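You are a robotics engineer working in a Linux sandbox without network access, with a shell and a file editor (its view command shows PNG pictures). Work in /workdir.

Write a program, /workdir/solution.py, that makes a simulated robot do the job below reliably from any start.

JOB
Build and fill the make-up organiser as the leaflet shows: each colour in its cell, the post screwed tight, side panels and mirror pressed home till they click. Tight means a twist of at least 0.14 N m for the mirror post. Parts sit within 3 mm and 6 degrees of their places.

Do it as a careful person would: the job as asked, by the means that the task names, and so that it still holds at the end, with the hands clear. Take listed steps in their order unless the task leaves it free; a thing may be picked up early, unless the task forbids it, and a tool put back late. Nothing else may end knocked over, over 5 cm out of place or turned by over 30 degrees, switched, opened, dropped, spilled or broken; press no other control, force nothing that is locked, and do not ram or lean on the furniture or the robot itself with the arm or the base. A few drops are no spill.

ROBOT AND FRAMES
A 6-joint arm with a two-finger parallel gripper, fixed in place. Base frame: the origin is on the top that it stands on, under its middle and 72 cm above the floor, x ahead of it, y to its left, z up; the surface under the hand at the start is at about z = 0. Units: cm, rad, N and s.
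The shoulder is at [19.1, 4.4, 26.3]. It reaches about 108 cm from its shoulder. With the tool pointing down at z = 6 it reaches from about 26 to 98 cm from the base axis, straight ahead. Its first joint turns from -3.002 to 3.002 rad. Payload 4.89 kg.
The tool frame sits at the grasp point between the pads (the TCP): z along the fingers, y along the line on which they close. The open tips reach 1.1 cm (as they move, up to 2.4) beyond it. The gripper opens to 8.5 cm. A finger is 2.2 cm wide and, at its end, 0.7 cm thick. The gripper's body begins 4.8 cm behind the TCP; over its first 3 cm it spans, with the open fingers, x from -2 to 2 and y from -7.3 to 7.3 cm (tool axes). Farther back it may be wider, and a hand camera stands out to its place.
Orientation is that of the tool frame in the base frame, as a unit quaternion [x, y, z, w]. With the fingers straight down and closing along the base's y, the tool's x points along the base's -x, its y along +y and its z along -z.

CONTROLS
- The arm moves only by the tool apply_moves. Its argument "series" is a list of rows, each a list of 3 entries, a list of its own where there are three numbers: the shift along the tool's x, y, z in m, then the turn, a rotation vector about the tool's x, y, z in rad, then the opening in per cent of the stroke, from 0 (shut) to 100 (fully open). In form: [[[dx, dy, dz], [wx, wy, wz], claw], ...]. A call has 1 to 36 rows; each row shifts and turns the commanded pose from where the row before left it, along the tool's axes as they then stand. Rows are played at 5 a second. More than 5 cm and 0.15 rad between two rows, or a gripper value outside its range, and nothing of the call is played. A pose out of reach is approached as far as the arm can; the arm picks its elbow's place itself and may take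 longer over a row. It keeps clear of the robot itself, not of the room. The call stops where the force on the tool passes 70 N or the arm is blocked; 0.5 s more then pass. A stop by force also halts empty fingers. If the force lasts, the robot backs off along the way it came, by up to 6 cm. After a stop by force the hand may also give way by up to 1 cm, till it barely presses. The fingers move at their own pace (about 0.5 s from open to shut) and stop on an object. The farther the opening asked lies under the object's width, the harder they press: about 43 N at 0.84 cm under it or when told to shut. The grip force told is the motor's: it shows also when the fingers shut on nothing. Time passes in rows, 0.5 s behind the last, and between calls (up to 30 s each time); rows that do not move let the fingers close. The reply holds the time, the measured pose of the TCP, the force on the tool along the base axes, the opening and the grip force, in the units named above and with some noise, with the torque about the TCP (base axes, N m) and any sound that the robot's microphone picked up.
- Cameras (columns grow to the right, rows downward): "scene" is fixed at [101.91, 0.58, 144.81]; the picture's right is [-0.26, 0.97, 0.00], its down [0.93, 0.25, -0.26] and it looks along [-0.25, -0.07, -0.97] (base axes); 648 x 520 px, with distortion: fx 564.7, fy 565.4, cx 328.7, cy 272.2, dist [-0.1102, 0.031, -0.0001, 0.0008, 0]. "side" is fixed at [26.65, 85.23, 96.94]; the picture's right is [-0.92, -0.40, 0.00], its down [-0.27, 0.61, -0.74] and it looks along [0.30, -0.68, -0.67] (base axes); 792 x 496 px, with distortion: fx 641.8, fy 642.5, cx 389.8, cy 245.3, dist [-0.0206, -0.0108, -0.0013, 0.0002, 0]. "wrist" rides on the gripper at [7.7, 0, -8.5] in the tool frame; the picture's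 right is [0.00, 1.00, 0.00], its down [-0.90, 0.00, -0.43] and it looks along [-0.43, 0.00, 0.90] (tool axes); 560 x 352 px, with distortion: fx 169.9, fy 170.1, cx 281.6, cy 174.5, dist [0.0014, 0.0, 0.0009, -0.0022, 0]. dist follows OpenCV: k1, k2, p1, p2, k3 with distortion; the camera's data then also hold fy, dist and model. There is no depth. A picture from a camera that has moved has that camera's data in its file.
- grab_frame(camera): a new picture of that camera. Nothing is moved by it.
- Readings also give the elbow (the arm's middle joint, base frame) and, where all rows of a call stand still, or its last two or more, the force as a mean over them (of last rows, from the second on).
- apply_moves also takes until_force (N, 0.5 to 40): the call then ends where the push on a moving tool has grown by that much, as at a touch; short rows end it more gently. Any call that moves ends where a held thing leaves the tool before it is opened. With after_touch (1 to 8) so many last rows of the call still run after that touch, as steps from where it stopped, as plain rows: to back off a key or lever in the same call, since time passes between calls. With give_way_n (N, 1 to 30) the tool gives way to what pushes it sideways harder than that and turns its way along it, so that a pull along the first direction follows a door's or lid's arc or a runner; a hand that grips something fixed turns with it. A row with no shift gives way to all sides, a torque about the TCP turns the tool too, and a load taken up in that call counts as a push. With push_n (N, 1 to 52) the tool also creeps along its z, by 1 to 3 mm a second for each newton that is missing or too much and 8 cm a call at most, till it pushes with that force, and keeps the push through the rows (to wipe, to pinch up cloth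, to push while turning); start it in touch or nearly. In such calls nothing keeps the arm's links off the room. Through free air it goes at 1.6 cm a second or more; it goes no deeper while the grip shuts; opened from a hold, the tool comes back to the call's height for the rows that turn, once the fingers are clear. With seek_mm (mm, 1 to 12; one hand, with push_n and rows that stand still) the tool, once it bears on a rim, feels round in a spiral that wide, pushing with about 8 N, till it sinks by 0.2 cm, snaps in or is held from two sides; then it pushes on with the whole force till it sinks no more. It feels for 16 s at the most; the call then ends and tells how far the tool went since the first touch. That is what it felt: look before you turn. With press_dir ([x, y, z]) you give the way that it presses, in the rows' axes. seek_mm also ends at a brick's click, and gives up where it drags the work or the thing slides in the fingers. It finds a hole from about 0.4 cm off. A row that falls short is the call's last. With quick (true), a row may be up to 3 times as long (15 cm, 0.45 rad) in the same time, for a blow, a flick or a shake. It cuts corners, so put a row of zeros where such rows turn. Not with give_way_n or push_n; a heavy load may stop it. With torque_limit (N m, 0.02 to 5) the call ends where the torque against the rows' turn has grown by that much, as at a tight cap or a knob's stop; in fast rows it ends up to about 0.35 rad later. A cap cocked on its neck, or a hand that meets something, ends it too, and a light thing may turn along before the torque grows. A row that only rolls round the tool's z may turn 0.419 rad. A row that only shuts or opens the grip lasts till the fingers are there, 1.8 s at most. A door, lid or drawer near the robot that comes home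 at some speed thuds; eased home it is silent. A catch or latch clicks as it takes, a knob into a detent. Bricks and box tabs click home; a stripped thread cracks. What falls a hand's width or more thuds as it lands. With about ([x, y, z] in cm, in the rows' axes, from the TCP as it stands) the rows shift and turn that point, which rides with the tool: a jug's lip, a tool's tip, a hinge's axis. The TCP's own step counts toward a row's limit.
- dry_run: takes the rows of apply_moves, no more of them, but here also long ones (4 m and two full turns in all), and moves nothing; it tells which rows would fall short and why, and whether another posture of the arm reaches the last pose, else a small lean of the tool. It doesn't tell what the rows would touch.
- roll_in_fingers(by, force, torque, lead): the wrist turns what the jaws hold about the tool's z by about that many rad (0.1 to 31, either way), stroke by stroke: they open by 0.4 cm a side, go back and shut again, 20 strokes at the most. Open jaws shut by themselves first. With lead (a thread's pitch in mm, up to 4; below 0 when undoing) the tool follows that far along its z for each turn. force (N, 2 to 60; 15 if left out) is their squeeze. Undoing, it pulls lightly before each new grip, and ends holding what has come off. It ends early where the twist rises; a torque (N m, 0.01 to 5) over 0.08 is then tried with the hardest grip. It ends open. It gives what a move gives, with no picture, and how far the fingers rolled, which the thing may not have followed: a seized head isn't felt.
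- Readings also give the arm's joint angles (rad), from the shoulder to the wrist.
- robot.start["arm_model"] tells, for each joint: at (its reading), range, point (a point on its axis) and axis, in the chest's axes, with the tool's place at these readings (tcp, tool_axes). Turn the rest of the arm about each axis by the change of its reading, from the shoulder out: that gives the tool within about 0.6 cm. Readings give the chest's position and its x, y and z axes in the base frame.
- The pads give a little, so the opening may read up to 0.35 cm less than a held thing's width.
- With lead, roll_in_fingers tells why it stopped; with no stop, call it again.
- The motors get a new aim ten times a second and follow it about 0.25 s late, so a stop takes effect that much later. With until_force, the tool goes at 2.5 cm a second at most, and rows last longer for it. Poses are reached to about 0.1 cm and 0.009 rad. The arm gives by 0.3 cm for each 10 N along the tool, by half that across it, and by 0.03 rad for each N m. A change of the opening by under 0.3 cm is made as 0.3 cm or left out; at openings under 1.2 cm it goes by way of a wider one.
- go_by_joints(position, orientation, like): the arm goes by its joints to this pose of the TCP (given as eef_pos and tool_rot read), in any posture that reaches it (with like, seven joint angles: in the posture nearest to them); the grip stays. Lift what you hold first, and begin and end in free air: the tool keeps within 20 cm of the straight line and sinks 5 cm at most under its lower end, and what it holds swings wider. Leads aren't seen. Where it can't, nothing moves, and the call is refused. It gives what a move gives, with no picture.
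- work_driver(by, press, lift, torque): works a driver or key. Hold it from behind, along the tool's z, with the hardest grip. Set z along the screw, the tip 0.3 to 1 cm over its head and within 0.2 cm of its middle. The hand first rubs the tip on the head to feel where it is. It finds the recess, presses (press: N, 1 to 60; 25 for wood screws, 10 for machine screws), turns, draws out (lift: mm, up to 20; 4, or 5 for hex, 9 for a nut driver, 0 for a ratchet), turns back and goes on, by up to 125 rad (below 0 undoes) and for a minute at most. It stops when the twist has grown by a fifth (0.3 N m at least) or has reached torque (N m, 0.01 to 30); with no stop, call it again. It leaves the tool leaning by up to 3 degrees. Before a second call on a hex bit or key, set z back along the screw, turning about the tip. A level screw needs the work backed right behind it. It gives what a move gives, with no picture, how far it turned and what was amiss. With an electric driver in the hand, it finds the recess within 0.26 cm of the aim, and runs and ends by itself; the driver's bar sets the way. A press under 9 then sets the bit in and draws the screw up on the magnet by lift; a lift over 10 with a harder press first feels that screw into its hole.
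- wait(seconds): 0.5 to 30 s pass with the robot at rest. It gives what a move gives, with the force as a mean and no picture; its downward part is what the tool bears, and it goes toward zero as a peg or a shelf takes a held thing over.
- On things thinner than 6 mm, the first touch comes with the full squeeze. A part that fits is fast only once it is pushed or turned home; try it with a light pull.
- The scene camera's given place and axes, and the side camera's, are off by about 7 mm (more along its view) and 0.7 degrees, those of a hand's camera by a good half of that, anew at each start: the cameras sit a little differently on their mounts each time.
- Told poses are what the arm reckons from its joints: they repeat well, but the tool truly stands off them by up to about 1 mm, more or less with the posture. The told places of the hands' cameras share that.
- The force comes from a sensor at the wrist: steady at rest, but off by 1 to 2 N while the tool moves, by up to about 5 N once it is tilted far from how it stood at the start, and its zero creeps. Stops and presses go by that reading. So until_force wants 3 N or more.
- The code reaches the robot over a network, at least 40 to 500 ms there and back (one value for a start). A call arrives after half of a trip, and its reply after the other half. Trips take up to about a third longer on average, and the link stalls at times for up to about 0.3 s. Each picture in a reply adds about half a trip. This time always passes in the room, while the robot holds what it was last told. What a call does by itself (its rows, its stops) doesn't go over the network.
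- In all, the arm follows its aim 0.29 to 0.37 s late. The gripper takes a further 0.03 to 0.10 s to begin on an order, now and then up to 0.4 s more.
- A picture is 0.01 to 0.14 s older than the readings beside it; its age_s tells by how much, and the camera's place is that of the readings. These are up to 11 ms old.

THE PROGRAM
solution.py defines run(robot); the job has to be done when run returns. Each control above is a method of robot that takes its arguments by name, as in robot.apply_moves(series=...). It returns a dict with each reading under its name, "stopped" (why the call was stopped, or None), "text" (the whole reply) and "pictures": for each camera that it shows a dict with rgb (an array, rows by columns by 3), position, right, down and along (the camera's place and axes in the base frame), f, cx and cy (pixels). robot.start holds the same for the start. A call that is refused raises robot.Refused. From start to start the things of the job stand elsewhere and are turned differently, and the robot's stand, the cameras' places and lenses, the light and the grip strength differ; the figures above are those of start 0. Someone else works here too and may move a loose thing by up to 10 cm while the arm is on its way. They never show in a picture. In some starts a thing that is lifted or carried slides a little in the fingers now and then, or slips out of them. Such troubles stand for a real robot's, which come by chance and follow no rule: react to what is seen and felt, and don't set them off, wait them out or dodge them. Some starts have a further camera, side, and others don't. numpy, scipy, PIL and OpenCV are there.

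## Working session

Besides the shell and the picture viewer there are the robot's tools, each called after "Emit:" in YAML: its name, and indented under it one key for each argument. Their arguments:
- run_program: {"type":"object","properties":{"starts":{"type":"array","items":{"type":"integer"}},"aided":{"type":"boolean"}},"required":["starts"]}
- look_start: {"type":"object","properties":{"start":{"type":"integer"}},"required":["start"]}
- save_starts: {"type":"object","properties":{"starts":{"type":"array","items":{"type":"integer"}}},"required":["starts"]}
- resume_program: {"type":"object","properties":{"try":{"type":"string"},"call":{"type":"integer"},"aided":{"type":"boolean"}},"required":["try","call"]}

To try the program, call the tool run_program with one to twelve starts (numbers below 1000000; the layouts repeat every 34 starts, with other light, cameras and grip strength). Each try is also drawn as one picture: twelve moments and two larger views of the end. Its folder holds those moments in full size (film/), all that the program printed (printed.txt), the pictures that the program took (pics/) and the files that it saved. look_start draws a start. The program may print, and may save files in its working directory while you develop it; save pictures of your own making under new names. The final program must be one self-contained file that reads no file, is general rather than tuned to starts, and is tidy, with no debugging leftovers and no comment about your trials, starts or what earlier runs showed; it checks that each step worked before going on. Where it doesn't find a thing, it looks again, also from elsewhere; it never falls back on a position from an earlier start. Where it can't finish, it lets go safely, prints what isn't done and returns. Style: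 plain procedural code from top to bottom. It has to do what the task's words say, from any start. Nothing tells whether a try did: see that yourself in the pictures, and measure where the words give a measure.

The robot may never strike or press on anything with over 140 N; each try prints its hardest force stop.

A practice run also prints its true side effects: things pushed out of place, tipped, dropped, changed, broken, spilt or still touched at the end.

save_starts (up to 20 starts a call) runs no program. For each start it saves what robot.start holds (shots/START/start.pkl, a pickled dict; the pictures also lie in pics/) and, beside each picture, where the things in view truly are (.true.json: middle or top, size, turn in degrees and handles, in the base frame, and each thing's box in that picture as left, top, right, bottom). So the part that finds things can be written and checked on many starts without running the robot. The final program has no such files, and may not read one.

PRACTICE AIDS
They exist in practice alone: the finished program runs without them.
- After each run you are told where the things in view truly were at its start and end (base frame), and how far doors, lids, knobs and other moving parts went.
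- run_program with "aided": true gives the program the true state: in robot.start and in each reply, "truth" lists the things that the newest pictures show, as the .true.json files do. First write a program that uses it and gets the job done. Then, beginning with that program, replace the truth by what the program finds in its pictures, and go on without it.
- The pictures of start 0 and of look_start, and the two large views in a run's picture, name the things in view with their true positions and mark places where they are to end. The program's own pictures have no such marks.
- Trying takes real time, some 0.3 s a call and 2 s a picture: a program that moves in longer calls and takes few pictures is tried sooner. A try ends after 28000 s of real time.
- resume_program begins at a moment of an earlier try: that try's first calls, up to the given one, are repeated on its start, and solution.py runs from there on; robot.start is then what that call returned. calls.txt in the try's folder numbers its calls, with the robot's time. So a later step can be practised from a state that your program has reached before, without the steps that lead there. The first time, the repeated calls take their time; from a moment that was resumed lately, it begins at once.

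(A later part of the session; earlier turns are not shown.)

```bash
cd /workdir/dev; wc -l src/*; cat src/10_geometry.py src/20_parts.py
```

```text
  186 src/10_geometry.py
   81 src/20_parts.py
  142 src/30_arm.py
  138 src/40_vision.py
  284 src/45_search.py
   94 src/50_plan.py
   94 src/55_grips.py
   62 src/60_survey.py
   94 src/70_choose.py
   85 src/75_watch.py
  226 src/80_handle.py
 1486 total
"""Builds and fills the make-up organiser.

Lengths are in cm and angles in rad. A pose is a 4 x 4 matrix; unless said otherwise it is given in
the robot's frame. The organiser's own frame lies under the middle of its base, with x along the
base from the tray to the cup's ring and y towards the back.
"""
from types import SimpleNamespace as Record

import cv2
import numpy as np
from numpy.linalg import inv, norm
from scipy.spatial.transform import Rotation

X, Y, Z = np.eye(3)
QUARTER = np.pi / 2


class Setback(Exception):
    """A step has gone wrong in a way that may be put right."""


# ---------------------------------------------------------------------------------------------
# Poses and solids

def frame(place=(0, 0, 0), turn=(0, 0, 0)):
    """The pose (or stack of poses) with this place and rotation vector."""
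    place, turn = np.broadcast_arrays(np.array(place, float), np.array(turn, float))
    pose = np.zeros(place.shape[:-1] + (4, 4))
    pose[..., :3, :3] = Rotation.from_rotvec(turn.reshape(-1, 3)).as_matrix().reshape(turn.shape + (3,))
    pose[..., :3, 3] = place
    pose[..., 3, 3] = 1
    return pose


def spin(angles):
    """Turns about z."""
    return frame(turn=np.multiply.outer(angles, Z))


def raised(pose, height):
    return frame(np.multiply.outer(height, Z)) @ pose


def twist(pose):
    """Place and rotation vector of a pose, as six numbers."""
    return np.concatenate([pose[..., :3, 3], Rotation.from_matrix(pose[..., :3, :3]).as_rotvec()], -1)


def apply(pose, points):
    return np.asarray(points, float) @ np.swapaxes(pose[..., :3, :3], -1, -2) + pose[..., None, :3, 3]


def place_of(pose, point=(0, 0, 0)):
    return pose[..., :3, :3] @ np.array(point, float) + pose[..., :3, 3]


def unit(vectors):
    return vectors / (norm(vectors, axis=-1, keepdims=True) + 1e-12)


def box(middle, size, paint=None, turn=(0, 0, 0), sharp=True):
    """A block of this paint. Without paint it is a hole, open towards its z, in the shapes listed before it."""
    return Record(pose=frame(middle, turn), half=np.array(size, float) / 2, round=False, paint=paint, sharp=sharp)


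def rod(middle, width, length, paint=None, turn=(0, 0, 0), sharp=True):
    shape = box(middle, (width, width, length), paint, turn, sharp)
    shape.round = True
    return shape


def shape_distance(shape, points):
    """How far points lie outside one shape; negative within it."""
    local = (points - shape.pose[:3, 3]) @ shape.pose[:3, :3]
    over = np.abs(local) - shape.half
    if shape.round:
        over[..., 0] = np.hypot(local[..., 0], local[..., 1]) - shape.half[0]
        over[..., 1] = -np.inf
    if not shape.paint:
        over[..., 2] = -local[..., 2] - shape.half[2]
    return norm(np.maximum(over, 0), axis=-1) + np.minimum(over.max(-1), 0)


def distance(shapes, points):
    """How far points lie outside the solid that the shapes make up."""
    gap = np.full(points.shape[:-1], np.inf)
    for shape in shapes:
        own = shape_distance(shape, points)
        gap = np.minimum(gap, own) if shape.paint else np.maximum(gap, -own)
    return gap


def first_hit(shapes, eye, rays):
    """The distance at which each ray from the eye meets the solid."""
    near, far = [], []
    for shape in shapes:
        start = (eye - shape.pose[:3, 3]) @ shape.pose[:3, :3]
        way = rays @ shape.pose[:3, :3] + 1e-12
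        one, other = (-shape.half - start) / way, (shape.half - start) / way
        low, high = np.minimum(one, other), np.maximum(one, other)
        if shape.round:
            flat = way[:, 0] ** 2 + way[:, 1] ** 2
            middle = -(way[:, :2] @ start[:2]) / flat
            square = middle ** 2 - (start[:2] @ start[:2] - shape.half[0] ** 2) / flat
            root = np.sign(square) * np.sqrt(np.abs(square))
            low[:, :2], high[:, :2] = (middle - root)[:, None], (middle + root)[:, None]
        near.append(low.max(1))
        far.append(high.min(1))
    trials = np.array([a if shape.paint else b for shape, a, b in zip(shapes, near, far)]) + 1e-3
    filled = np.zeros(trials.shape, bool)
    for shape, a, b in zip(shapes, near, far):
        filled[(trials > a) & (trials < b)] = bool(shape.paint)
    return np.where(filled & (trials > 0), trials, np.inf).min(0)


def spread(half, step):
    count = max(2, round(2 * half / step))
    return ((np.arange(count) + 0.5) / count * 2 - 1) * half


def circle(radius, step):
    angles = spread(np.pi, min(step / radius, 0.4))
    return np.stack([np.cos(angles), np.sin(angles), 0 * angles], 1)


def creases(shapes, step):
    """Points on the solid's outer edges, with the edges' directions."""
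    points, ways = [], []
    for shape in shapes:
        half = shape.half
        if shape.round:
            out = circle(half[0], step)
            edges = [(out * half[0] + end * half[2] * Z, out, Z) for end in (-1, 1)]
        else:
            edges = [(np.outer(spread(half @ along, step), along) + half * (a * one + b * other), one, other)
                     for along, one, other in ((X, Y, Z), (Y, Z, X), (Z, X, Y)) for a in (-1, 1) for b in (-1, 1)]
        for edge, one, other in edges:
            filled = sum(distance(shapes, apply(shape.pose, edge + 0.02 * (a * one + b * other))) < 0
                         for a in (-1, 1) for b in (-1, 1))
            outer = (filled == 1) & shape.sharp
            points.append(apply(shape.pose, edge)[outer])
            ways.append((np.cross(one, other) + 0 * edge)[outer] @ shape.pose[:3, :3].T)
    return np.concatenate(points), np.concatenate(ways)


def outlines(shapes, eye, step):
    """Points on the lines along which the eye grazes the solid's rods, with the lines' directions."""
    points, ways = [np.zeros((0, 3))], [np.zeros((0, 3))]
    for shape in shapes:
        x, y, _ = (eye - shape.pose[:3, 3]) @ shape.pose[:3, :3]
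        if shape.round and shape.paint and shape.sharp and np.hypot(x, y) > 1.2 * shape.half[0]:
            for side in (-1, 1):
                angle = np.arctan2(y, x) + side * np.arccos(shape.half[0] / np.hypot(x, y))
                out = np.array([np.cos(angle), np.sin(angle), 0])
                line = np.outer(spread(shape.half[2], step), Z) + out * shape.half[0]
                inner, outer = (distance(shapes, apply(shape.pose, line + k * out)) for k in (-0.02, 0.02))
                line = apply(shape.pose, line + 0.005 * out)[(inner < 0) & (outer > 0)]
                points.append(line)
                ways.append(0 * line + shape.pose[:3, 2])
    return np.concatenate(points), np.concatenate(ways)


def skin(shapes, step):
    """Points on the solid's faces, with their outward normals and their paints."""
    points, normals, paints = [], [], []
    for shape in shapes:
        half = shape.half
        faces = []
        for out, one, other in ((Z, X, Y),) if shape.round else ((Z, X, Y), (X, Y, Z), (Y, Z, X)):
            face = np.array([a * one + b * other
                             for a in spread(half @ one, step) for b in spread(half @ other, step)])
            faces += [(face + end * half * out, 0 * face + end * out) for end in (-1, 1)]
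        if shape.round:
            out = circle(half[0], step)
            faces += [(out * half[0] + z * Z, out) for z in spread(half[2], step)]
            faces += [(out * (half[0] - 0.15) + end * half[2] * Z, 0 * out + end * Z) for end in (-1, 1)]
        for face, out in faces:
            face, out = apply(shape.pose, face), out @ shape.pose[:3, :3].T * (1 if shape.paint else -1)
            bare = (distance(shapes, face - 0.01 * out) < 0) & (distance(shapes, face + 0.01 * out) > 0)
            points.append(face[bare])
            normals.append(out[bare])
    points, normals = np.concatenate(points), np.concatenate(normals)
    paints = np.empty(len(points), object)
    for shape in shapes:
        paints[shape_distance(shape, points - 0.01 * normals) < 0] = shape.paint
    return points, normals, paints


# ---------------------------------------------------------------------------------------------
# The kit. A part's frame lies under the middle of its foot, with z up and x along its length.

FLOOR = 1.4                                  # top of the base plate
TRAY = np.array([-8.1, -1.9, FLOOR])         # middle of the tray's floor
TRAY_RIM = 3.6
STAND = np.array([3.4, -2.6, FLOOR])         # middle of the floor between the side panels
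PANEL_FOOT = 0.6                             # bottom of the side panels' slots
ROOF = PANEL_FOOT + 4.8                      # the side panels' shoulders
RING = np.array([11.5, -2.6, FLOOR])
STUD = np.array([-8.1, 4.6, FLOOR])
BOARD = 0.86                                 # thickness of the boards that the kit is laid out on
ROWS = (('red', 'pink', 'orange'), ('blue', 'teal', 'yellow'))      # back row, front row
ACROSS = QUARTER * X                         # turns a rod to lie along y


def holder(seat, size, slot):
    """A slotted block on a board, in which a flat part stands ready."""
    middle, turn = np.split(twist(raised(seat, 0.55)), 2)
    return [box(middle, (*size, 1.1), 'board', turn), box(middle, (*slot, 1.1), None, turn)]


BASE_SHAPES = [
    box((0, 0, 0.7), (29.6, 13.4, 1.4), 'wood'),
    box(TRAY + 1.1 * Z, (12.4, 8.6, 2.2), 'wood'), box(TRAY + 1.1 * Z, (11, 7.2, 2.2)),
    box(TRAY + 1.1 * Z, (11.7, 0.5, 2.2)),
    *[box(TRAY + (x, 0, 1.1), (0.5, 7.9, 2.2)) for x in (-1.9, 1.9)],
    *[box(STAND + (x, 0, -0.4), (0.7, 5.9, 0.8)) for x in (-3.2, 3.2)],
    box(STAND + (0, 3.06, 0.575), (5.1, 0.5, 1.15), 'wood'),
    rod(RING + 0.3 * Z, 5.8, 0.6, 'wood'), rod(RING + 0.3 * Z, 5.1, 0.6),
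    rod(STUD + 0.575 * Z, 0.6, 1.15, 'brass'),
    box((7, 4.15, 1.85), (13.2, 3.5, 0.9), 'purple', sharp=False)]
LONG_SEAT, SHORT_SEATS = frame((0, 10.5, BOARD)), frame([(8.5, 3, BOARD), (-8.5, 3, BOARD)], QUARTER * Z)
SIDE_SEATS = frame([(-9.04, 0, BOARD), (-4.03, 0, BOARD)], QUARTER * Z)
LEFT_BOARD_SHAPES = [
    box((0, 0, BOARD / 2), (23.9, 27.9, BOARD), 'board'),
    *holder(LONG_SEAT, (13.1, 1.83), (11.7, 0.5)),
    *holder(SHORT_SEATS[0], (9.27, 1.83), (7.9, 0.5)), *holder(SHORT_SEATS[1], (9.27, 1.83), (7.9, 0.5))]
RIGHT_BOARD_SHAPES = [
    box((0, 0, BOARD / 2), (23.9, 27.9, BOARD), 'board'),
    *holder(SIDE_SEATS[0], (7.25, 2.05), (5.9, 0.7)), *holder(SIDE_SEATS[1], (7.25, 2.05), (5.9, 0.7)),
    *[box((x, -9.6, BOARD + 0.38), (0.75, 3.6, 0.76), 'board') for x in (-8.36, -3.75)]]
LEAFLET_SHAPES = [box((0, 27.4, 13.2), (48, 3, 33), 'white', -0.53 * X), box((0, 38, 9), (48, 20, 18), 'white')]
ROBOT_STAND_SHAPES = [box((-2.5, 0, 1.5), (31, 36.4, 3), 'white')]
UNSEEN_SHAPES = [box((0, 0, 3.5), (130, 50, 7), 'wood'), *[box((x, 0, 6), (48, 50, 12), 'wood') for x in (-41, 41)]]
LONG_SHAPES = [box((0, 0, 1.5), (11.6, 0.4, 3), 'white'), *[box((x, 0, 2.225), (0.6, 0.4, 1.55)) for x in (-1.9, 1.9)]]
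SHORT_SHAPES = [box((0, 0, 1.5), (7.8, 0.4, 3), 'sage'), box((0, 0, 0.775), (0.55, 0.4, 1.55), turn=np.pi * X)]
SIDE_SHAPES = [box((0, 0, 2.4), (5.8, 0.6, 4.8), 'wood'), box((0, 0, 5.3), (2.4, 0.6, 1), 'wood')]
TOP_SHAPES = [box((0, 0, 0.4), (8.8, 5.8, 0.8), 'wood'), *[box((x, 0, 0.4), (0.75, 2.55, 0.8)) for x in (-3.2, 3.2)],
              rod((0, 0, 1.1), 4.8, 0.6, 'wood'), rod((0, 0, 1.1), 4.25, 0.6)]
DRAWER_SHAPES = [box((0, 0, 1.84), (5.52, 5.52, 3.68), 'sage'), box((0, 0, 2), (5.05, 5.05, 3.4)),
                 rod((0, -3.1, 2), 0.6, 0.8, 'brass', ACROSS), rod((0, -4.03, 2), 1.45, 1.06, 'brass', ACROSS)]
CUP_SHAPES = [rod((0, 0, 3.6), 4.8, 7.2, 'white'), rod((0, 0, 3.8), 4.1, 6.8)]
DISH_SHAPES = [rod((0, 0, 0.95), 4, 1.9, 'rose'), rod((0, 0, 1.15), 3.25, 1.5), rod((0, 0, 1.5), 0.6, 2.2, 'rose')]
POST_SHAPES = [rod((0, 0, 0.675), 2.15, 1.35, 'brass'), rod((0, 0, 4.5), 1.15, 6.4, 'brass'),
               rod((0, 0, 8.6), 2.4, 1.8, 'brass'), rod((0, 0, 10.1), 0.55, 1.2, 'brass')]
MIRROR_SHAPES = [rod((0, 0, 1), 1.6, 2, 'brass'), rod((0, 0, 6.55), 9.1, 1, 'brass', ACROSS),
                 rod((0, -0.48, 6.55), 8.27, 0.04, 'glass', ACROSS)]


def bottle_shapes(colour):
    return [rod((0, 0, 1.58), 3, 3.16, colour), rod((0, 0, 3.25), 2.3, 0.4, colour, sharp=False),
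            rod((0, 0, 5.18), 1.48, 3.5, 'white')]


def new_thing(name, shapes, turns=1, rests=(np.eye(4),), highest_rest=0.0, pose=None, **more):
    """Something to be seen and kept clear of; its pose is None till it is found.

    It looks the same in so many turns about its z. rests are the tilts in which it may be found.
    """
    coarse = 1 if max(shape.half.max() for shape in shapes) < 15 else 8
    points, normals, paints = skin(shapes, 0.6 * coarse)
    edges = creases(shapes, 0.25 * coarse)
    low, high = edges[0].min(0), edges[0].max(0)
    return Record(name=name, shapes=shapes, edges=edges, points=points, normals=normals, paints=paints,
                  middle=(low + high) / 2, half=(high - low) / 2, pose=pose, merit=0.0,
                  rests=rests, highest_rest=highest_rest,
                  radius=norm(edges[0] - (low + high) / 2, axis=1).max() + 0.1,
                  turns=spin(np.arange(turns) * 2 * np.pi / turns), **more)
```

```bash
cd /workdir/dev; cat src/30_arm.py src/40_vision.py
```

```text
# ---------------------------------------------------------------------------------------------
# The arm

STROKE = 8.5
MOST_ELBOW = 2.75                            # folded farther, the arm meets its own body
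DOWN = frame(turn=np.pi * Y)


def read(job, reply):
    job.reply = reply
    job.tool = frame(reply['eef_pos'], Rotation.from_quat(reply['tool_rot']).as_rotvec())
    job.joints = np.array(reply['joint angles'])[job.arm.used]
    job.width = reply['grip_width']
    job.clicked = job.clicked or 'snap' in str(reply.get('heard'))


def arm_model(start):
    model = start['arm_model']
    used = norm(model['axis'], axis=1) > 0.5
    chest = frame(start['chest position'])
    chest[:3, :3] = np.transpose(start['chest axes'])
    tool = frame(model['tcp'], Rotation.from_matrix(np.transpose(model['tool_axes'])).as_rotvec())
    limits = np.array(model['range'])[used].T
    limits[1, 2] = min(limits[1, 2], MOST_ELBOW)
    return Record(used=used, at=np.array(model['at'])[used], limits=limits,
                  points=apply(chest, model['point'])[used], tool=chest @ tool,
                  axes=unit(np.array(model['axis'])[used] @ chest[:3, :3].T))


def posture(arm, joints):
    """The tool's pose and each joint's point and axis, for a stack of joint angles."""
    link, points, axes = np.eye(4), [], []
    for k, (point, axis) in enumerate(zip(arm.points, arm.axes)):
        link = link @ frame(point, np.outer(joints[:, k] - arm.at[k], axis)) @ frame(-point)
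        points.append(place_of(link, point))
        axes.append(link[:, :3, :3] @ axis)
    return link @ arm.tool, np.stack(points, 1), np.stack(axes, 1)


def solve_joints(arm, tools):
    """Joint angles, elbow up, for a stack of tool poses, and which of the poses are within reach."""
    joints = np.tile([0, 0.5, 1.5, 2.2, QUARTER, 0], (len(tools), 1))
    wrists = place_of(tools, -24 * Z) - arm.points[0]
    joints[:, 0] = np.arctan2(wrists[:, 1], wrists[:, 0]) - 0.25
    joints[:, 5] = twist(inv(posture(arm, joints)[0]) @ tools)[:, 5]
    for _ in range(14):
        reached, points, axes = posture(arm, joints)
        miss = np.hstack([(tools - reached)[:, :3, 3] / 30, twist(tools @ inv(reached))[:, 3:]])
        slopes = np.concatenate([np.cross(axes, reached[:, None, :3, 3] - points) / 30, axes], 2)
        step = np.linalg.solve(slopes @ slopes.transpose(0, 2, 1) + 1e-4 * np.eye(6), slopes @ miss[..., None])[..., 0]
        joints += step / np.maximum(1, np.abs(step).max(1, keepdims=True) / 0.5)
        joints[:, 2] = np.maximum(joints[:, 2], 0.2)
    joints[:, 5] = (joints[:, 5] + np.pi) % (2 * np.pi) - np.pi
    inside = ((joints > arm.limits[0] + 0.03) & (joints < arm.limits[1] - 0.03)).all(1)
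    return joints, inside & (norm(miss, axis=1) < 1e-3) & (np.abs(joints[:, 4] - QUARTER) < 1.25)


def tip_length(width):
    """How far the fingertips reach beyond the grasp point at this opening."""
    return np.sqrt(5.75 ** 2 - (width / 2 - 0.55) ** 2) - 3.3


def hand_balls(width):
    """The gripper and its camera as balls (x, y, z, radius) in the tool's frame."""
    half, tip = width / 2, tip_length(width)
    finger = [(x, half + 0.35, tip - 0.35 - 0.6 * k, 0.35) for x in (-0.78, -0.26, 0.26, 0.78) for k in range(6)]
    finger += [(x, half + 0.85, tip - 1.2 - 0.8 * k, 0.57) for x in (-0.45, 0.45) for k in range(4)]
    finger += [(x, half + 0.75, tip - 4.45, 0.65) for x in (-1.35, -0.45, 0.45, 1.35)]
    for x in (-0.7, 0.7):
        finger += [(x, half + 1.5, tip - 4.3, 0.8), (x, half + 2.4, tip - 5.1, 0.85)]
        finger += list(np.linspace((x, half + 2.4, tip - 5.1, 1), (x, 5.6 + half / 7, -6.4 - half / 2, 1), 4)[1:])
        finger += list(np.linspace((x, half + 0.75, tip - 4.45, 1), (x, 1.3, -7.7, 1.3), 4)[1:])
    body = [(x, y, -8.1, 2) for x in (-1.5, 1.5) for y in (-2, 0, 2)] + [(0, 0, z, 4.2) for z in (-12, -15.5, -19)]
    return np.vstack([finger, np.array(finger) * (1, -1, 1, 1), body, (4.5, 0, -12, 2.5), (8.2, 0, -10, 3)])


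def arm_balls(arm, joints):
    """The wrist, forearm and upper arm as balls in the robot's frame, for a stack of joint angles."""
    tools, points, axes = posture(arm, joints)
    upper = points[:, 2] + 14 * axes[:, 2]
    links = ((place_of(tools, -24.2 * Z), points[:, 4], 5.8, 3), (points[:, 4], points[:, 3] + 2 * axes[:, 3], 6, 3),
             (points[:, 3], points[:, 2], 5, 8), (upper, points[:, 1], 7, 7))
    return np.concatenate([np.insert(np.linspace(one, other, count, axis=1), 3, radius, axis=2)
                           for one, other, radius, count in links], 1)


def placed(balls, tools):
    centres = apply(tools, balls[:, :3])
    return np.concatenate([centres, 0 * centres[..., :1] + balls[:, 3:]], -1)


def follow(job, poses, **options):
    """Plays the poses as rows. Returns whether they ended early, at the touch that was asked for."""
    for first in range(0, len(poses), 36):
        some = np.array(poses[first:first + 36])
        steps = twist(inv(np.concatenate([job.aim[None], some[:-1]])) @ some)
        rows = [[(step[:3] / 100).tolist(), step[3:].tolist(), 100 * job.opening / STROKE] for step in steps]
        read(job, job.robot.apply_moves(series=rows, **options))
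        trouble = job.reply['stopped'] or ('out of reach' in job.reply['text'] and 'out of reach')
        job.aim = job.tool if trouble else some[-1]
        if job.held and job.width < job.grip.width / 2:
            job.held.pose, job.held = job.tool @ job.hold, None
            raise Setback('it slipped out of the fingers')
        if trouble and 'as much as was asked' in trouble:
            return True
        if trouble:
            raise Setback(trouble)
    return False


def line(start, goal, step):
    """Poses along the straight way to the goal, at most step apart."""
    move = twist(inv(start) @ goal)
    count = int(max(norm(move[:3]) / step, norm(move[3:]) / 0.14)) + 1
    moves = np.outer(np.arange(1, count + 1) / count, move)
    return start @ frame(moves[:, :3], moves[:, 3:])


def move(job, goal, step=3.0):
    """Goes straight to the goal, and makes up for an aim that has drifted."""
    follow(job, [*line(job.aim, goal, step), goal])
    miss = twist(inv(goal) @ job.tool)
    if norm(miss[:3]) > 0.15 or norm(miss[3:]) > 0.015:
        job.aim = job.tool
        follow(job, line(job.aim, goal, step))


def feel(job, goal, force, step=0.3):
    """Goes straight towards the goal till it meets this force. Returns how far short it stopped."""
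    way = unit((goal - job.aim)[:3, 3])
    if not follow(job, [job.aim, *line(job.aim, goal, step)], until_force=force):
        return 0.0
    short = (goal - job.tool)[:3, 3] @ way
    job.aim = frame(-short * way) @ goal
    return short


def set_fingers(job, opening):
    job.opening = float(np.clip(opening, 0, STROKE))
    follow(job, [job.aim])


# ---------------------------------------------------------------------------------------------
# Pictures, and fitting a thing's edges to them

def new_view(job, camera, picture):
    """A picture with its camera's pose, and the distance at which the robot blocks each pixel."""
    told = frame(picture['position'])
    told[:3, :3] = Rotation.from_matrix(np.transpose([picture[k] for k in ('right', 'down', 'along')])).as_matrix()
    view = Record(camera=camera, told=told, pose=told @ job.mounts[camera], lens=np.array(picture['dist'], float),
                  focal=np.array([picture['f'], picture['fy']]), centre=np.array([picture['cx'], picture['cy']]),
                  soft=cv2.GaussianBlur(picture['rgb'].astype(np.float32), (0, 0), 0.6), edges={})
    view.tints = np.log(view.soft + 8) @ np.array([[1, 0, 1 / 3], [-1, -1, 1 / 3], [0, 1, 1 / 3]], np.float32)
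    view.glare = np.clip((cv2.dilate(view.soft.max(2), None) - 225) / 25, 0, 1)
    height, width = view.soft.shape[:2]
    pixels = np.mgrid[1:width + 1:3, 1:height + 1:3].T.astype(float)
    flat = cv2.undistortPoints(((pixels - view.centre) / view.focal).reshape(-1, 1, 2), np.eye(3), view.lens)
    rays = unit(np.insert(flat[:, 0], 2, 1, axis=1)) @ view.pose[:3, :3].T
    balls = placed(hand_balls(job.width), job.tool)
    balls = balls[:-5] if camera == 'wrist' else np.vstack([balls, arm_balls(job.arm, job.joints[None])[0]])
    towards = balls[:, :3] - view.pose[:3, 3]
    along = rays @ towards.T
    hits = (along > 0) & ((towards ** 2).sum(1) - along ** 2 < (balls[:, 3] + 0.01 * along) ** 2)
    blocked = np.where(hits, along - balls[:, 3] / 2, 1e3).min(1).reshape(pixels.shape[:2])
    view.blocked = blocked.repeat(3, 0).repeat(3, 1)
    return view


def look(job, camera='wrist'):
    return new_view(job, camera, job.robot.grab_frame(camera=camera)['pictures'][camera])


def project(view, points):
    local = (points - view.pose[:3, 3]) @ view.pose[:3, :3]
    depth = np.maximum(local[..., 2], 0.1)
    x, y = local[..., 0] / depth, local[..., 1] / depth
    k1, k2, p1, p2, k3 = view.lens
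    square = np.minimum(x * x + y * y, 6)
    radial = 1 + square * (k1 + square * (k2 + square * k3))
    return np.stack([x * radial + 2 * p1 * x * y + p2 * (square + 2 * x * x),
                     y * radial + 2 * p2 * x * y + p1 * (square + 2 * y * y)], -1) * view.focal + view.centre


def pixels_per_cm(view, point):
    return view.focal[0] / norm(point - view.pose[:3, 3])


def at_pixels(image, pixels):
    column, row = np.moveaxis(np.clip(pixels + 0.5, 0, np.array(image.shape[1::-1]) - 1).astype(int), -1, 0)
    return image[row, column]


def in_sight(view, points, solids):
    """Which points lie in the picture, hidden neither by the robot nor by a (thing, pose) of solids."""
    eye = view.pose[:3, 3]
    pixels = project(view, points)
    far, rays = norm(points - eye, axis=-1), unit(points - eye)
    seen = ((pixels > 4) & (pixels < np.array(view.soft.shape[1::-1]) - 5)).all(-1)
    seen &= far < at_pixels(view.blocked, pixels)
    for thing, pose in solids:
        near = seen & (norm(np.cross(rays, place_of(pose, thing.middle) - eye), axis=1) < thing.radius)
        if near.any():
            seen[near] = first_hit(thing.shapes, place_of(inv(pose), eye), rays[near] @ pose[:3, :3]) > far[near] - 0.2
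    return seen


def seen_edges(view, thing, pose, others):
    """The thing's edge points that the view shows: in its own frame, as pixels, and their normals there."""
    grazed = outlines(thing.shapes, place_of(inv(pose), view.pose[:3, 3]), 0.25)
    points, ways = (np.concatenate(pair) for pair in zip(thing.edges, grazed))
    pixels = project(view, apply(pose, points))
    along = project(view, apply(pose, points + 0.1 * ways)) - pixels
    seen = in_sight(view, apply(pose, points), [(thing, pose)] + others) & (norm(along, axis=1) > 0.08)
    return points[seen], pixels[seen], unit(along[seen]) @ [[0, 1], [-1, 0]]


def find_steps(view, pixels, normals, reach):
    """How far along each normal the colour changes most, and how clear that step is (0 to 1)."""
    shifts = np.arange(-reach - 1, reach + 1.01, 0.5)
    probes = pixels[:, None] + shifts[:, None] * normals[:, None]
    beside = (normals @ [[0, -1], [1, 0]])[:, None]
    colours = sum(cv2.remap(view.soft, (probes + k * beside).astype(np.float32), None, cv2.INTER_CUBIC,
                            borderMode=cv2.BORDER_REPLICATE) for k in (-1, 0, 1)) / 3
    slopes = norm(colours[:, 2:] - colours[:, :-2], axis=2)
    peaks = (slopes[:, 1:-1] >= slopes[:, :-2]) & (slopes[:, 1:-1] > slopes[:, 2:])
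    best = (peaks * slopes[:, 1:-1] * np.exp(-0.85 * (shifts[2:-2] / reach) ** 2)).argmax(1)
    each = np.arange(len(pixels))
    before, top, after = (slopes[each, best + k] for k in (0, 1, 2))
    offsets = shifts[best + 2] + 0.25 * np.clip((before - after) / np.minimum(before - 2 * top + after, -1e-6), -2, 2)
    contrast = top / (colours[each, best + 2].mean(1) + 30)
    return offsets, np.clip((contrast - 0.04) / 0.12, 0, 1) * peaks[each, best]


def fit(views, thing, pose, slack, reaches, others=(), pivot=None, mount=None):
    """Moves the pose till the thing's edges lie on those in the views.

    slack says how far it may be off along and about the pivot's axes (its own, if none is given),
    reaches how far edges are looked for in each round. A camera's mount, if given, is corrected
    along with it. Returns the pose and the share of the edges in sight that were matched.
    """
    first = pivot = pose if pivot is None else pivot
    offset, share = inv(pivot) @ pose, 0.0
    stiffness = 1 / np.concatenate([slack, [1, 1, 1, 0.05, 0.05, 0.05]]) ** 2
    for reach in reaches:
        found = []
        for view in views:
            points, pixels, normals = seen_edges(view, thing, pose, list(others))
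            if len(points):
                world = apply(pose, points)
                scale = pixels_per_cm(view, world.mean(0))
                span = int(np.clip(reach * scale + 0.5, 2, 12))
                offsets, weights = find_steps(view, pixels, normals, span)
                pulls = np.stack([((project(view, world + 0.01 * axis) - pixels) * normals).sum(1) / 0.01
                                  for axis in (X, Y, Z)], 1)
                own, seen = pulls @ pivot[:3, :3], -pulls @ view.pose[:3, :3] * (mount is not None)
                slopes = np.hstack([own, np.cross(apply(offset, points), own),
                                    seen, np.cross(apply(inv(view.pose), world), seen)])
                found.append((slopes, offsets, weights, 0 * weights + span / 4,
                              0.6 + 0.03 * scale + 0.4 * at_pixels(view.glare, pixels)))
        if not found:
            return pose, 0.0
        slopes, offsets, weights, scatter, leeway = (np.concatenate(column) for column in zip(*found))
        drift = np.concatenate([twist(inv(first) @ pivot), np.zeros(6)])
        step = np.zeros(12)
        for tolerance in np.outer([2, 1.4, 1, 1, 1], scatter):
            trust = weights / (1 + ((offsets - slopes @ step) / tolerance) ** 2) ** 2
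            step = np.linalg.solve(slopes.T @ (slopes * trust[:, None]) + np.diag(stiffness),
                                   slopes.T @ (offsets * trust) - stiffness * drift)
        pivot = pivot @ frame(step[:3], step[3:6])
        pose = pivot @ offset
        facing = unit(slopes[:, :3] @ pivot[:3, :3].T)[:, :2]
        matched = facing.T @ (facing * (weights * (np.abs(offsets - slopes @ step) < leeway))[:, None])
        share = np.sqrt(max(np.linalg.det(matched), 0) / np.linalg.det(facing.T @ facing + 3 * np.eye(2)))
        if mount is not None:
            mount[:] = mount @ frame(step[6:9], step[9:])
            for view in views:
                view.pose = view.told @ mount
    return pose, share
```

```bash
cd /workdir/dev; cat src/45_search.py src/50_plan.py
```

```text
# ---------------------------------------------------------------------------------------------
# Searching for a thing by its colours and edges

# A tint is log(red / green), log(blue / green) and the mean log brightness, less those of the base's wood.
# Each paint has a tint in light and one in shade, a scatter about them, and a range of brightness.
PAINTS = dict(
    wood=((0, 0), (0.13, -0.28), 0.04, -1.1, 0.4), board=((0.055, 0.015), (0.13, -0.12), 0.045, -1.1, 0.2),
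    white=((-0.14, 0.3), (-0.02, 0.15), 0.07, -1, 1), sage=((-0.36, 0.18), (-0.13, 0.08), 0.07, -1.4, 0.3),
    purple=((0.08, 0.42), (0.13, 0.36), 0.09, -1.1, -0.2), rose=((0.05, 0.27), (0.26, 0.15), 0.06, -1.3, 0.4),
    brass=((0.07, -0.28), (0.28, -0.85), 0.1, -1.5, -0.2), red=((0.55, 0.2), (1.15, 0.3), 0.16, -1.6, -0.3),
    pink=((0.22, 0.42), (0.38, 0.32), 0.1, -0.8, 0.4), orange=((0.38, -0.22), (0.5, -0.75), 0.13, -1.2, 0),
    blue=((-0.1, 0.5), (-0.55, 0.95), 0.15, -1.4, 0), teal=((-0.55, 0.22), (-1.3, 0.25), 0.12, -1.3, 0),
    yellow=((0.02, -0.42), (0.06, -1.15), 0.13, -0.9, 0.3), glass=None)
FOUND, SURE, CERTAIN = 0.17, 0.3, 0.55       # merits of a fit: worth a closer look, good to act on, beyond doubt
WAYS = unit(np.vstack([spin(np.arange(8) * np.pi / 8)[:, :3, 0], spin(np.arange(8) * np.pi / 4)[:, :3, 0] + Z, Z]))


def likeness(job, view, pixels, paint):
    """How much the pixels look like the paint (0 to 1)."""
    if paint == 'glass':
        return 1 - likeness(job, view, pixels, 'brass')
    wood, doubt = job.balances[view.camera]
    light, shade, scatter, darkest, brightest = (np.array(value) for value in PAINTS[paint])
    tints = at_pixels(view.tints, pixels) - wood
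    hue, way = tints[..., :2] - light, shade - light
    hue -= np.clip(hue @ way / (way @ way), 0, 1)[..., None] * way
    excess = tints[..., 2] - np.clip(tints[..., 2], darkest, brightest)
    scatter = scatter + doubt + 0.1 * at_pixels(view.glare, pixels)
    return 1 / (1 + ((hue ** 2).sum(-1) / scatter ** 2 + (excess / 0.2) ** 2) ** 2)


def seen_skin(view, thing, pose, others):
    """The points of the thing's skin that the view shows, in its own frame, and their paints."""
    points, normals = apply(pose, thing.points), thing.normals @ pose[:3, :3].T
    seen = (unit(view.pose[:3, 3] - points) * normals).sum(1) > 0.25
    seen[seen] = in_sight(view, points[seen], [(thing, pose)] + others)
    return thing.points[seen], thing.paints[seen]


def balance(job, views):
    """Takes the base's wood as the measure of a camera's colours."""
    base, tints = job.base, []
    for view in views:
        points, paints = seen_skin(view, base, base.pose, standing(job, base))
        pixels = project(view, apply(base.pose, points[paints == 'wood']))
        tints.append(at_pixels(view.tints, pixels[at_pixels(view.glare, pixels) < 0.9]))
    tints = np.concatenate(tints)
    job.balances[views[0].camera] = np.median(tints[tints[:, 2] > np.quantile(tints[:, 2], 0.25)], axis=0), 0


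def thinned(points, most):
    return points[np.linspace(0, len(points) - 1, min(most, len(points))).astype(int)]


def agreement(job, views, skins, poses, most=200):
    """The share of the skin in each view that shows its paint, for a pose or a stack of them."""
    logs = weights = 0
    for paint in set(np.concatenate([paints for _, paints in skins])):
        total = count = 0
        for view, (points, paints) in zip(views, skins):
            own = points[paints == paint]
            if len(own):
                total += len(own) * likeness(job, view, project(view, apply(poses, thinned(own, most))), paint).mean(-1)
                count += len(own)
        logs, weights = logs + np.log((total + 0.3) / (count + 2) + 0.02) * count ** 0.5, weights + count ** 0.5
    return np.exp(logs / weights) if weights else 0.0


def edge_map(view, blur):
    """Each pixel's edge as a complex number: its strength, at twice its angle."""
    blur = 0.7 * 1.5 ** round(max(0, np.log(blur / 0.7) / np.log(1.5)))
    if blur not in view.edges:
        shades = view.soft / (cv2.blur(view.soft.mean(2), (3, 3))[..., None] + 30)
        down, right = np.gradient(shades, axis=(0, 1))
        edges = -((right + 1j * down) ** 2).sum(2)
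        edges *= np.clip((np.sqrt(np.abs(edges)) - 0.04) / 0.12, 0, 1) / (np.abs(edges) + 1e-9)
        edges = cv2.GaussianBlur(np.dstack([edges.real, edges.imag]), (0, 0), blur) @ [1, 1j] * max(1, 0.8 * blur)
        view.edges[blur] = (edges / np.maximum(np.abs(edges), 1)).astype(np.complex64)
    return view.edges[blur]


def clues(job, views, grid, step, paints):
    """For each point of the grid: how much the views show an edge along each of WAYS, and each paint."""
    sums, weights = np.zeros((len(WAYS) + len(paints),) + grid.shape[:3], np.float32), 0.3
    for view in views:
        scale, pixels = step * pixels_per_cm(view, grid.mean((0, 1, 2))), project(view, grid)
        weight = in_sight(view, grid, []) * np.float32(min(1, scale / 2.5))
        edges = (at_pixels(edge_map(view, 0.5 * scale), pixels).conj() * weight).astype(np.complex64)
        slopes = np.array(np.gradient(pixels @ [1, 1j], axis=(2, 1, 0)), np.complex64)
        for k, way in enumerate(WAYS.astype(np.complex64)):
            along = np.tensordot(way, slopes, 1) + 1e-6
            sums[k] += (edges * along / along.conj()).real
        for k, paint in enumerate(paints):
            sums[len(WAYS) + k] += weight * likeness(job, view, pixels, paint)
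        weights = weights + weight
    return np.maximum(sums / weights, 0)


def candidates(job, views, thing, centre, reach, count):
    """The likeliest poses in which the thing could rest within reach of the centre."""
    step = max(0.5, thing.radius / 14, reach / 50)
    rim, levels = int(thing.radius / step) + 1, int(thing.highest_rest / step) + 1
    tall = max(np.ptp(apply(rest, thing.points)[:, 2]) for rest in thing.rests) + 0.6
    side = np.arange(-int(reach / step) - rim, int(reach / step) + rim + 1)
    z, y, x = np.meshgrid(np.arange(levels + int(tall / step) + 2), side, side, indexing='ij')
    grid = np.stack([x, y, z], -1) * step + centre * (1, 1, 0)
    paints = [paint for paint in PAINTS if paint in thing.paints and paint != 'glass']
    filled = solid_gaps(grid, standing(job, thing)) < 0.1
    signs = (clues(job, views, grid, step, paints) * ~filled).ravel()
    tops = cv2.dilate((grid[..., 2] * filled).max(0), np.ones((rim, rim)))
    allowed = ((grid[..., 2] < tops + 0.8) & (np.maximum(np.abs(x), np.abs(y)) * step < reach))[:levels]
    strides = np.array([1, len(side), len(side) ** 2, z.size])
    first = rim * (1 + len(side))

    def mean_sign(points, channels):
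        cells = np.column_stack([np.round(points / step).astype(int), channels]) @ strides + first
        total = np.zeros(allowed.size - 2 * first, np.float32)
        for cell in np.unique(cells):
            total += signs[cell:cell + len(total)]
        return total / len(np.unique(cells))

    found = []
    for rest in thing.rests:
        sweep = 2 * np.pi / (len(thing.turns) if abs(rest[2, 2]) > 0.99 else 1)
        for turned in spin(np.arange(0, sweep, 1.2 * step / thing.radius)) @ rest:
            pose = turned @ frame(-thing.middle)
            pose = raised(pose, -apply(pose, thing.edges[0])[:, 2].min())
            points, ways = (thinned(some, 70) for some in thing.edges)
            score = 0.15 + mean_sign(apply(pose, points), np.abs(ways @ pose[:3, :3].T @ WAYS.T).argmax(1))
            for k, paint in enumerate(paints):
                points = thinned(thing.points[(thing.paints == paint) & (thing.normals @ pose[2, :3] > -0.3)], 24)
                if len(points):
                    score *= (0.1 + mean_sign(apply(pose, points), [len(WAYS) + k] * len(points))) ** (1 / len(paints))
            score = np.pad(score, first).reshape(allowed.shape) * allowed
            for _ in range(4):
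                _, row, column = best = np.unravel_index(score.argmax(), score.shape)
                found.append((score[best], frame(grid[best]) @ pose))
                score[:, max(0, row - rim):row + rim, max(0, column - rim):column + rim] = 0
    poses = []
    for _, pose in sorted(found, key=lambda pair: -pair[0]):
        near = [other for other in poses if norm(place_of(other - pose, thing.middle)) < 1.5 * thing.radius]
        if len(poses) < count and len(near) < 6:
            if all(np.any(misplacement(thing, pose, other) > (3 * step, 0.4)) for other in near):
                poses.append(pose)
    return poses


def misplacement(thing, pose, goal):
    """How far, and by what angle, a thing at this pose is from the goal, or from what looks the same."""
    angle = norm(twist(inv(goal @ thing.turns) @ pose)[:, 3:], axis=1).min()
    if len(thing.turns) > 2:
        angle = np.arccos(np.clip(pose[:3, 2] @ goal[:3, 2], -1, 1))
    return np.array([norm(place_of(pose, thing.middle) - place_of(goal, thing.middle)), angle])


def unclaimed(view, solids, centre, reach, hiding=()):
    """The view, blind along the edges that the solids within reach of the centre account for."""
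    claimed = np.zeros(view.blocked.shape, np.uint8)
    solids = [solid for solid in solids if solid_gaps(centre[None], [solid], reach + 4) < reach + 4]
    for thing, pose in solids:
        column, row = np.round(seen_edges(view, thing, pose, solids + list(hiding))[1]).astype(int).T
        claimed[row, column] = 1
    size = 5 if pixels_per_cm(view, centre) > 8 else 3
    claimed = cv2.dilate(claimed, cv2.getStructuringElement(cv2.MORPH_ELLIPSE, (size, size)))
    return Record(**dict(vars(view), blocked=view.blocked * (1 - claimed)))


def ground(point, solids):
    """The height of what lies under the point."""
    drops = [first_hit(thing.shapes, place_of(inv(pose), point), -pose[2:3, :3])[0] for thing, pose in solids]
    return point[2] - min(drops + [point[2]])


def slid(views, thing, pose, others, reaches=(0.5, 0.3, 0.15)):
    """Fits a thing by sliding and turning it on the level."""
    return fit(views, thing, pose, [1, 1, 0.002, 0.001, 0.001, 0.1], reaches, others, frame(place_of(pose, thing.middle)))


def rest_gap(thing, poses, others, most):
    """How far the thing floats over what is around it; negative as far as it is sunk into another."""
    points = apply(poses, thinned(thing.edges[0], most))
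    return np.minimum(solid_gaps(points, others, 2), np.maximum(points[..., 2], 0)).min(-1)


def shaken(job, views, thing, pose, others, spreads):
    """Tries poses all about this one, by each spread in turn, and closes in on those that show and rest best."""
    for spread in spreads:
        pivot = frame(place_of(pose, thing.middle))
        edges = [[thinned(some, 70) for some in seen_edges(view, thing, pose, others)] for view in views]
        skins = [seen_skin(view, thing, pose, others) for view in views]
        steps = job.dice.normal(size=(150, 6)) * spread / np.repeat([1, 0.8 * thing.radius], 3)
        for _ in range(3):
            trials = pivot @ frame(steps[:, :3], steps[:, 3:]) @ inv(pivot) @ pose
            score = np.ones(len(trials))
            for view, (points, _, normals) in zip(views, edges):
                signs = at_pixels(edge_map(view, 0.3 * spread * pixels_per_cm(view, pivot[:3, 3])),
                                  project(view, apply(trials, points)))
                score += np.maximum(-(signs.conj() * (normals @ [1, 1j]) ** 2).real, 0).sum(1)
            score *= np.sqrt(agreement(job, views, skins, trials, 25))
            score /= 1 + 0.3 * np.maximum(np.abs(rest_gap(thing, trials, others, 40)) - 0.15, 0)
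            best = steps[np.argsort(score)[-15:]]
            steps = best.mean(0) + job.dice.normal(size=(150, 15)) @ (best - best.mean(0)) * 0.3
        pose = pivot @ frame(*np.split(best.mean(0), 2)) @ inv(pivot) @ pose
    return pose


def levelled(thing, pose, others):
    """The thing turned about its middle onto its nearest face or side, and set on what is under it."""
    if len(thing.turns) > 2 and abs(pose[2, 2]) < 0.99:
        pose = pose @ spin(-np.arctan2(pose[2, 0], pose[2, 1]))
    up = pose[2, :3]
    axis = np.cross(np.round(up / np.abs(up).max() * 0.5001), up)
    pose = pose @ frame(thing.middle, unit(axis) * np.arcsin(min(norm(axis), 1))) @ frame(-thing.middle)
    return raised(pose, ground(place_of(pose, thing.middle), others) - apply(pose, thing.edges[0])[:, 2].min())


def settled(views, thing, pose, others):
    """Fits a thing closely from this pose on: level and on the ground if it nearly is."""
    pose, _ = fit(views, thing, pose, [1, 1, 1, 0.2, 0.2, 0.2], (0.2, 0.15, 0.15), others, pose @ frame(thing.middle))
    level = levelled(thing, pose, others)
    return slid(views, thing, level, others, (0.2, 0.15))[0] if np.all(misplacement(thing, pose, level) < (0.25, 0.08)) else pose


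def merit(job, views, thing, pose, others):
    """How well the thing at this pose shows in the views (0 to 1); less if it is tilted, floats or is sunk in another."""
    worth = agreement(job, views, [seen_skin(view, thing, pose, others) for view in views], pose)
    worth = min(worth, 0.45 + 0.5 * worth) * (1 if pose[2, 2] > 0.99 else 0.85)
    worth /= 1 + 2 * max(abs(rest_gap(thing, pose, others, 400)) - 0.2, 0)
    worth *= max(0, 1 - 2 * np.mean(solid_gaps(apply(pose, thing.points - 0.15 * thing.normals), others) < 0))
    if worth < FOUND:
        return worth / 2
    bare = [unclaimed(view, others, place_of(pose, thing.middle), thing.radius, [(thing, pose)]) for view in views]
    return worth * fit(bare, thing, pose, np.full(6, 1e-4), [0], others)[1]


def look_alikes(thing, pose):
    """The thing turned over or round on the spot."""
    turns = [2 * X] + ([] if len(thing.turns) > 1 else [2 * Y, 2 * Z] + [Z, -Z] * bool(thing.half[1] > thing.half[0]))
    centre = thing.points.mean(0)
    return pose @ frame(centre, QUARTER * np.array(turns)) @ frame(-centre)


def find(job, views, thing, centre, reach, likely=()):
    """Looks for the thing at the likely poses, then within reach of the centre. Returns whether it is found."""
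    others, found = standing(job, thing) + in_hand(job), []

    def weigh(pose):
        worth = merit(job, views, thing, pose, others)
        length = sum(len(seen_edges(view, thing, pose, others)[0]) for view in views)
        as_before = any(misplacement(thing, pose, other)[1] < 0.1 for other in likely)
        found.append(Record(pose=pose, merit=worth, rank=worth * length ** 0.4 * (1.15 if as_before else 1)))

    def best(count):
        return sorted(found, key=lambda trial: -trial.rank)[:count]

    def refine(pose, spreads):
        weigh(settled(views, thing, shaken(job, views, thing, pose, others, spreads), others))

    flat = len(thing.rests) == 1
    for pose in likely:
        weigh(slid(views, thing, pose, others)[0])
        if not flat:
            refine(pose, (0.5, 0.25))
    if not found or best(1)[0].merit < CERTAIN:
        bare = [unclaimed(view, others, centre, 1.4 * reach) for view in views]
        for k, pose in enumerate(candidates(job, bare, thing, centre, reach, 10 if flat else 30)):
            if k > 2 and best(1)[0].merit > CERTAIN:
                break
            if flat:
                weigh(slid(views, thing, raised(pose, -pose[2, 3]), others, (1.5, 0.9, 0.6, 0.3, 0.15))[0])
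            else:
                refine(pose, (0.8, 0.35))
    if not flat:
        for trial in best(3):
            refine(trial.pose, (0.5, 0.25))
        pose = best(1)[0].pose
        for other in [levelled(thing, pose, others), *look_alikes(thing, pose)]:
            refine(other, (0.5, 0.25))
    thing.merit = best(1)[0].merit
    if thing.merit > FOUND:
        thing.pose = best(1)[0].pose
    return thing.merit > FOUND


# ---------------------------------------------------------------------------------------------
# Keeping clear

def standing(job, but=None):
    """(thing, pose) of everything that has been found and isn't in the hand."""
    return [(thing, thing.pose) for thing in job.things
            if thing.pose is not None and thing is not but and thing is not job.held]


def in_hand(job):
    return [(job.held, job.tool @ job.hold)] if job.held else []


def obstacles(job, but=None):
    return standing(job, but) + job.unseen


def solid_gaps(points, solids, margin=1.0):
    """How far points lie from the nearest solid, as far as that is within the margin."""
    least = np.full(points.shape[:-1], np.inf)
    for thing, pose in solids:
        local = apply(inv(pose), points)
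        near = (np.abs(local - thing.middle) - thing.half).max(-1) < margin
        least[near] = np.minimum(least[near], distance(thing.shapes, local[near]))
    return least


def gaps(balls, solids):
    """How near each set of balls comes to the table or to one of the solids, up to 2 cm."""
    centres, radii = balls[..., :3], balls[..., 3]
    return (np.minimum(solid_gaps(centres, solids, radii + 2), centres[..., 2]) - radii).min(-1, initial=2)


def room(job, tools, balls, solids):
    """The gap left by the hand and the arm at each tool pose (below 0 if out of reach), and the joint angles."""
    gap, joints = gaps(placed(balls, tools), solids), np.zeros((len(tools), 6))
    free = gap > 0
    if free.any():
        joints[free], reached = solve_joints(job.arm, tools[free])
        arm_gap = gaps(arm_balls(job.arm, joints[free]), solids) - 0.5
        gap[free] = np.where(reached, np.minimum(gap[free], arm_gap), -1)
    return gap, joints


def moving_balls(job):
    balls = hand_balls(max(job.width, job.opening))
    if job.held is None:
        return balls
    return np.vstack([balls, np.insert(apply(job.hold, job.held.points[::2]), 3, 0.3, axis=1)])


def hoisted(job, pose, height):
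    """The joint angles that bring the pose up to this height, drawn in as far as the reach asks."""
    inward = unit((job.arm.points[0] - pose[:3, 3]) * (1, 1, 0))
    poses = frame(np.outer(np.arange(0, 16, 0.5), inward)) @ raised(pose, max(0, height - pose[2, 3]))
    joints, reached = solve_joints(job.arm, poses)
    return joints[reached.argmax()]


def travel(job, goal):
    """Goes up, across and down to the goal, no higher than it takes to clear everything."""
    balls, solids = moving_balls(job), obstacles(job)
    for height in np.arange(min(job.aim[2, 3], goal[2, 3]), 45, 2):
        ends = np.array([hoisted(job, pose, height) for pose in (job.aim, goal)])
        fine = posture(job.arm, np.linspace(*ends, 20))[0]
        steps = twist(inv(fine[:-1]) @ fine[1:])
        count = int(20 * max(norm(steps[:, :3], axis=1).max() / 4, norm(steps[:, 3:], axis=1).max() / 0.14)) + 1
        joints = np.linspace(*ends, 3 * count + 1)
        path = posture(job.arm, joints)[0]
        if min(gaps(placed(balls, path), solids).min(), gaps(arm_balls(job.arm, joints), solids).min()) > 1.5:
            break
    rise = line(job.aim, path[0], 3) if height > job.aim[2, 3] else path[:0]
    fall = line(path[-1], goal, 3) if height > goal[2, 3] else line(path[-4], goal, 4.5)
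    across = path[3::3] if height > goal[2, 3] else path[3:-1:3]
    follow(job, [*rise, *across, *fall, goal])


def vantage(job, point, far, heading, pitch=0.0):
    """A free pose from which the hand's camera sees the point from this far, turned and pitched about as asked."""
    turns, pitches = (each.ravel() for each in np.meshgrid(np.arange(-6, 6) * np.pi / 6, np.arange(-4, 5) / 4))
    tools = frame(point) @ spin(heading + turns) @ DOWN @ frame(turn=np.outer(pitches, Y))
    tools = tools @ frame((0.14 * far - 7.7, 0, 8.5 - far))
    free = room(job, tools, moving_balls(job), obstacles(job))[0] > 1
    if not free.any():
        if far > 60:
            raise Setback('there is no place to look from')
        return vantage(job, point, far + 5, heading, pitch)
    return tools[free][(0.4 * np.abs(turns) + np.abs(pitches - pitch))[free].argmin()]


def heading_of(pose):
    return np.arctan2(pose[1, 0], pose[0, 0])
```

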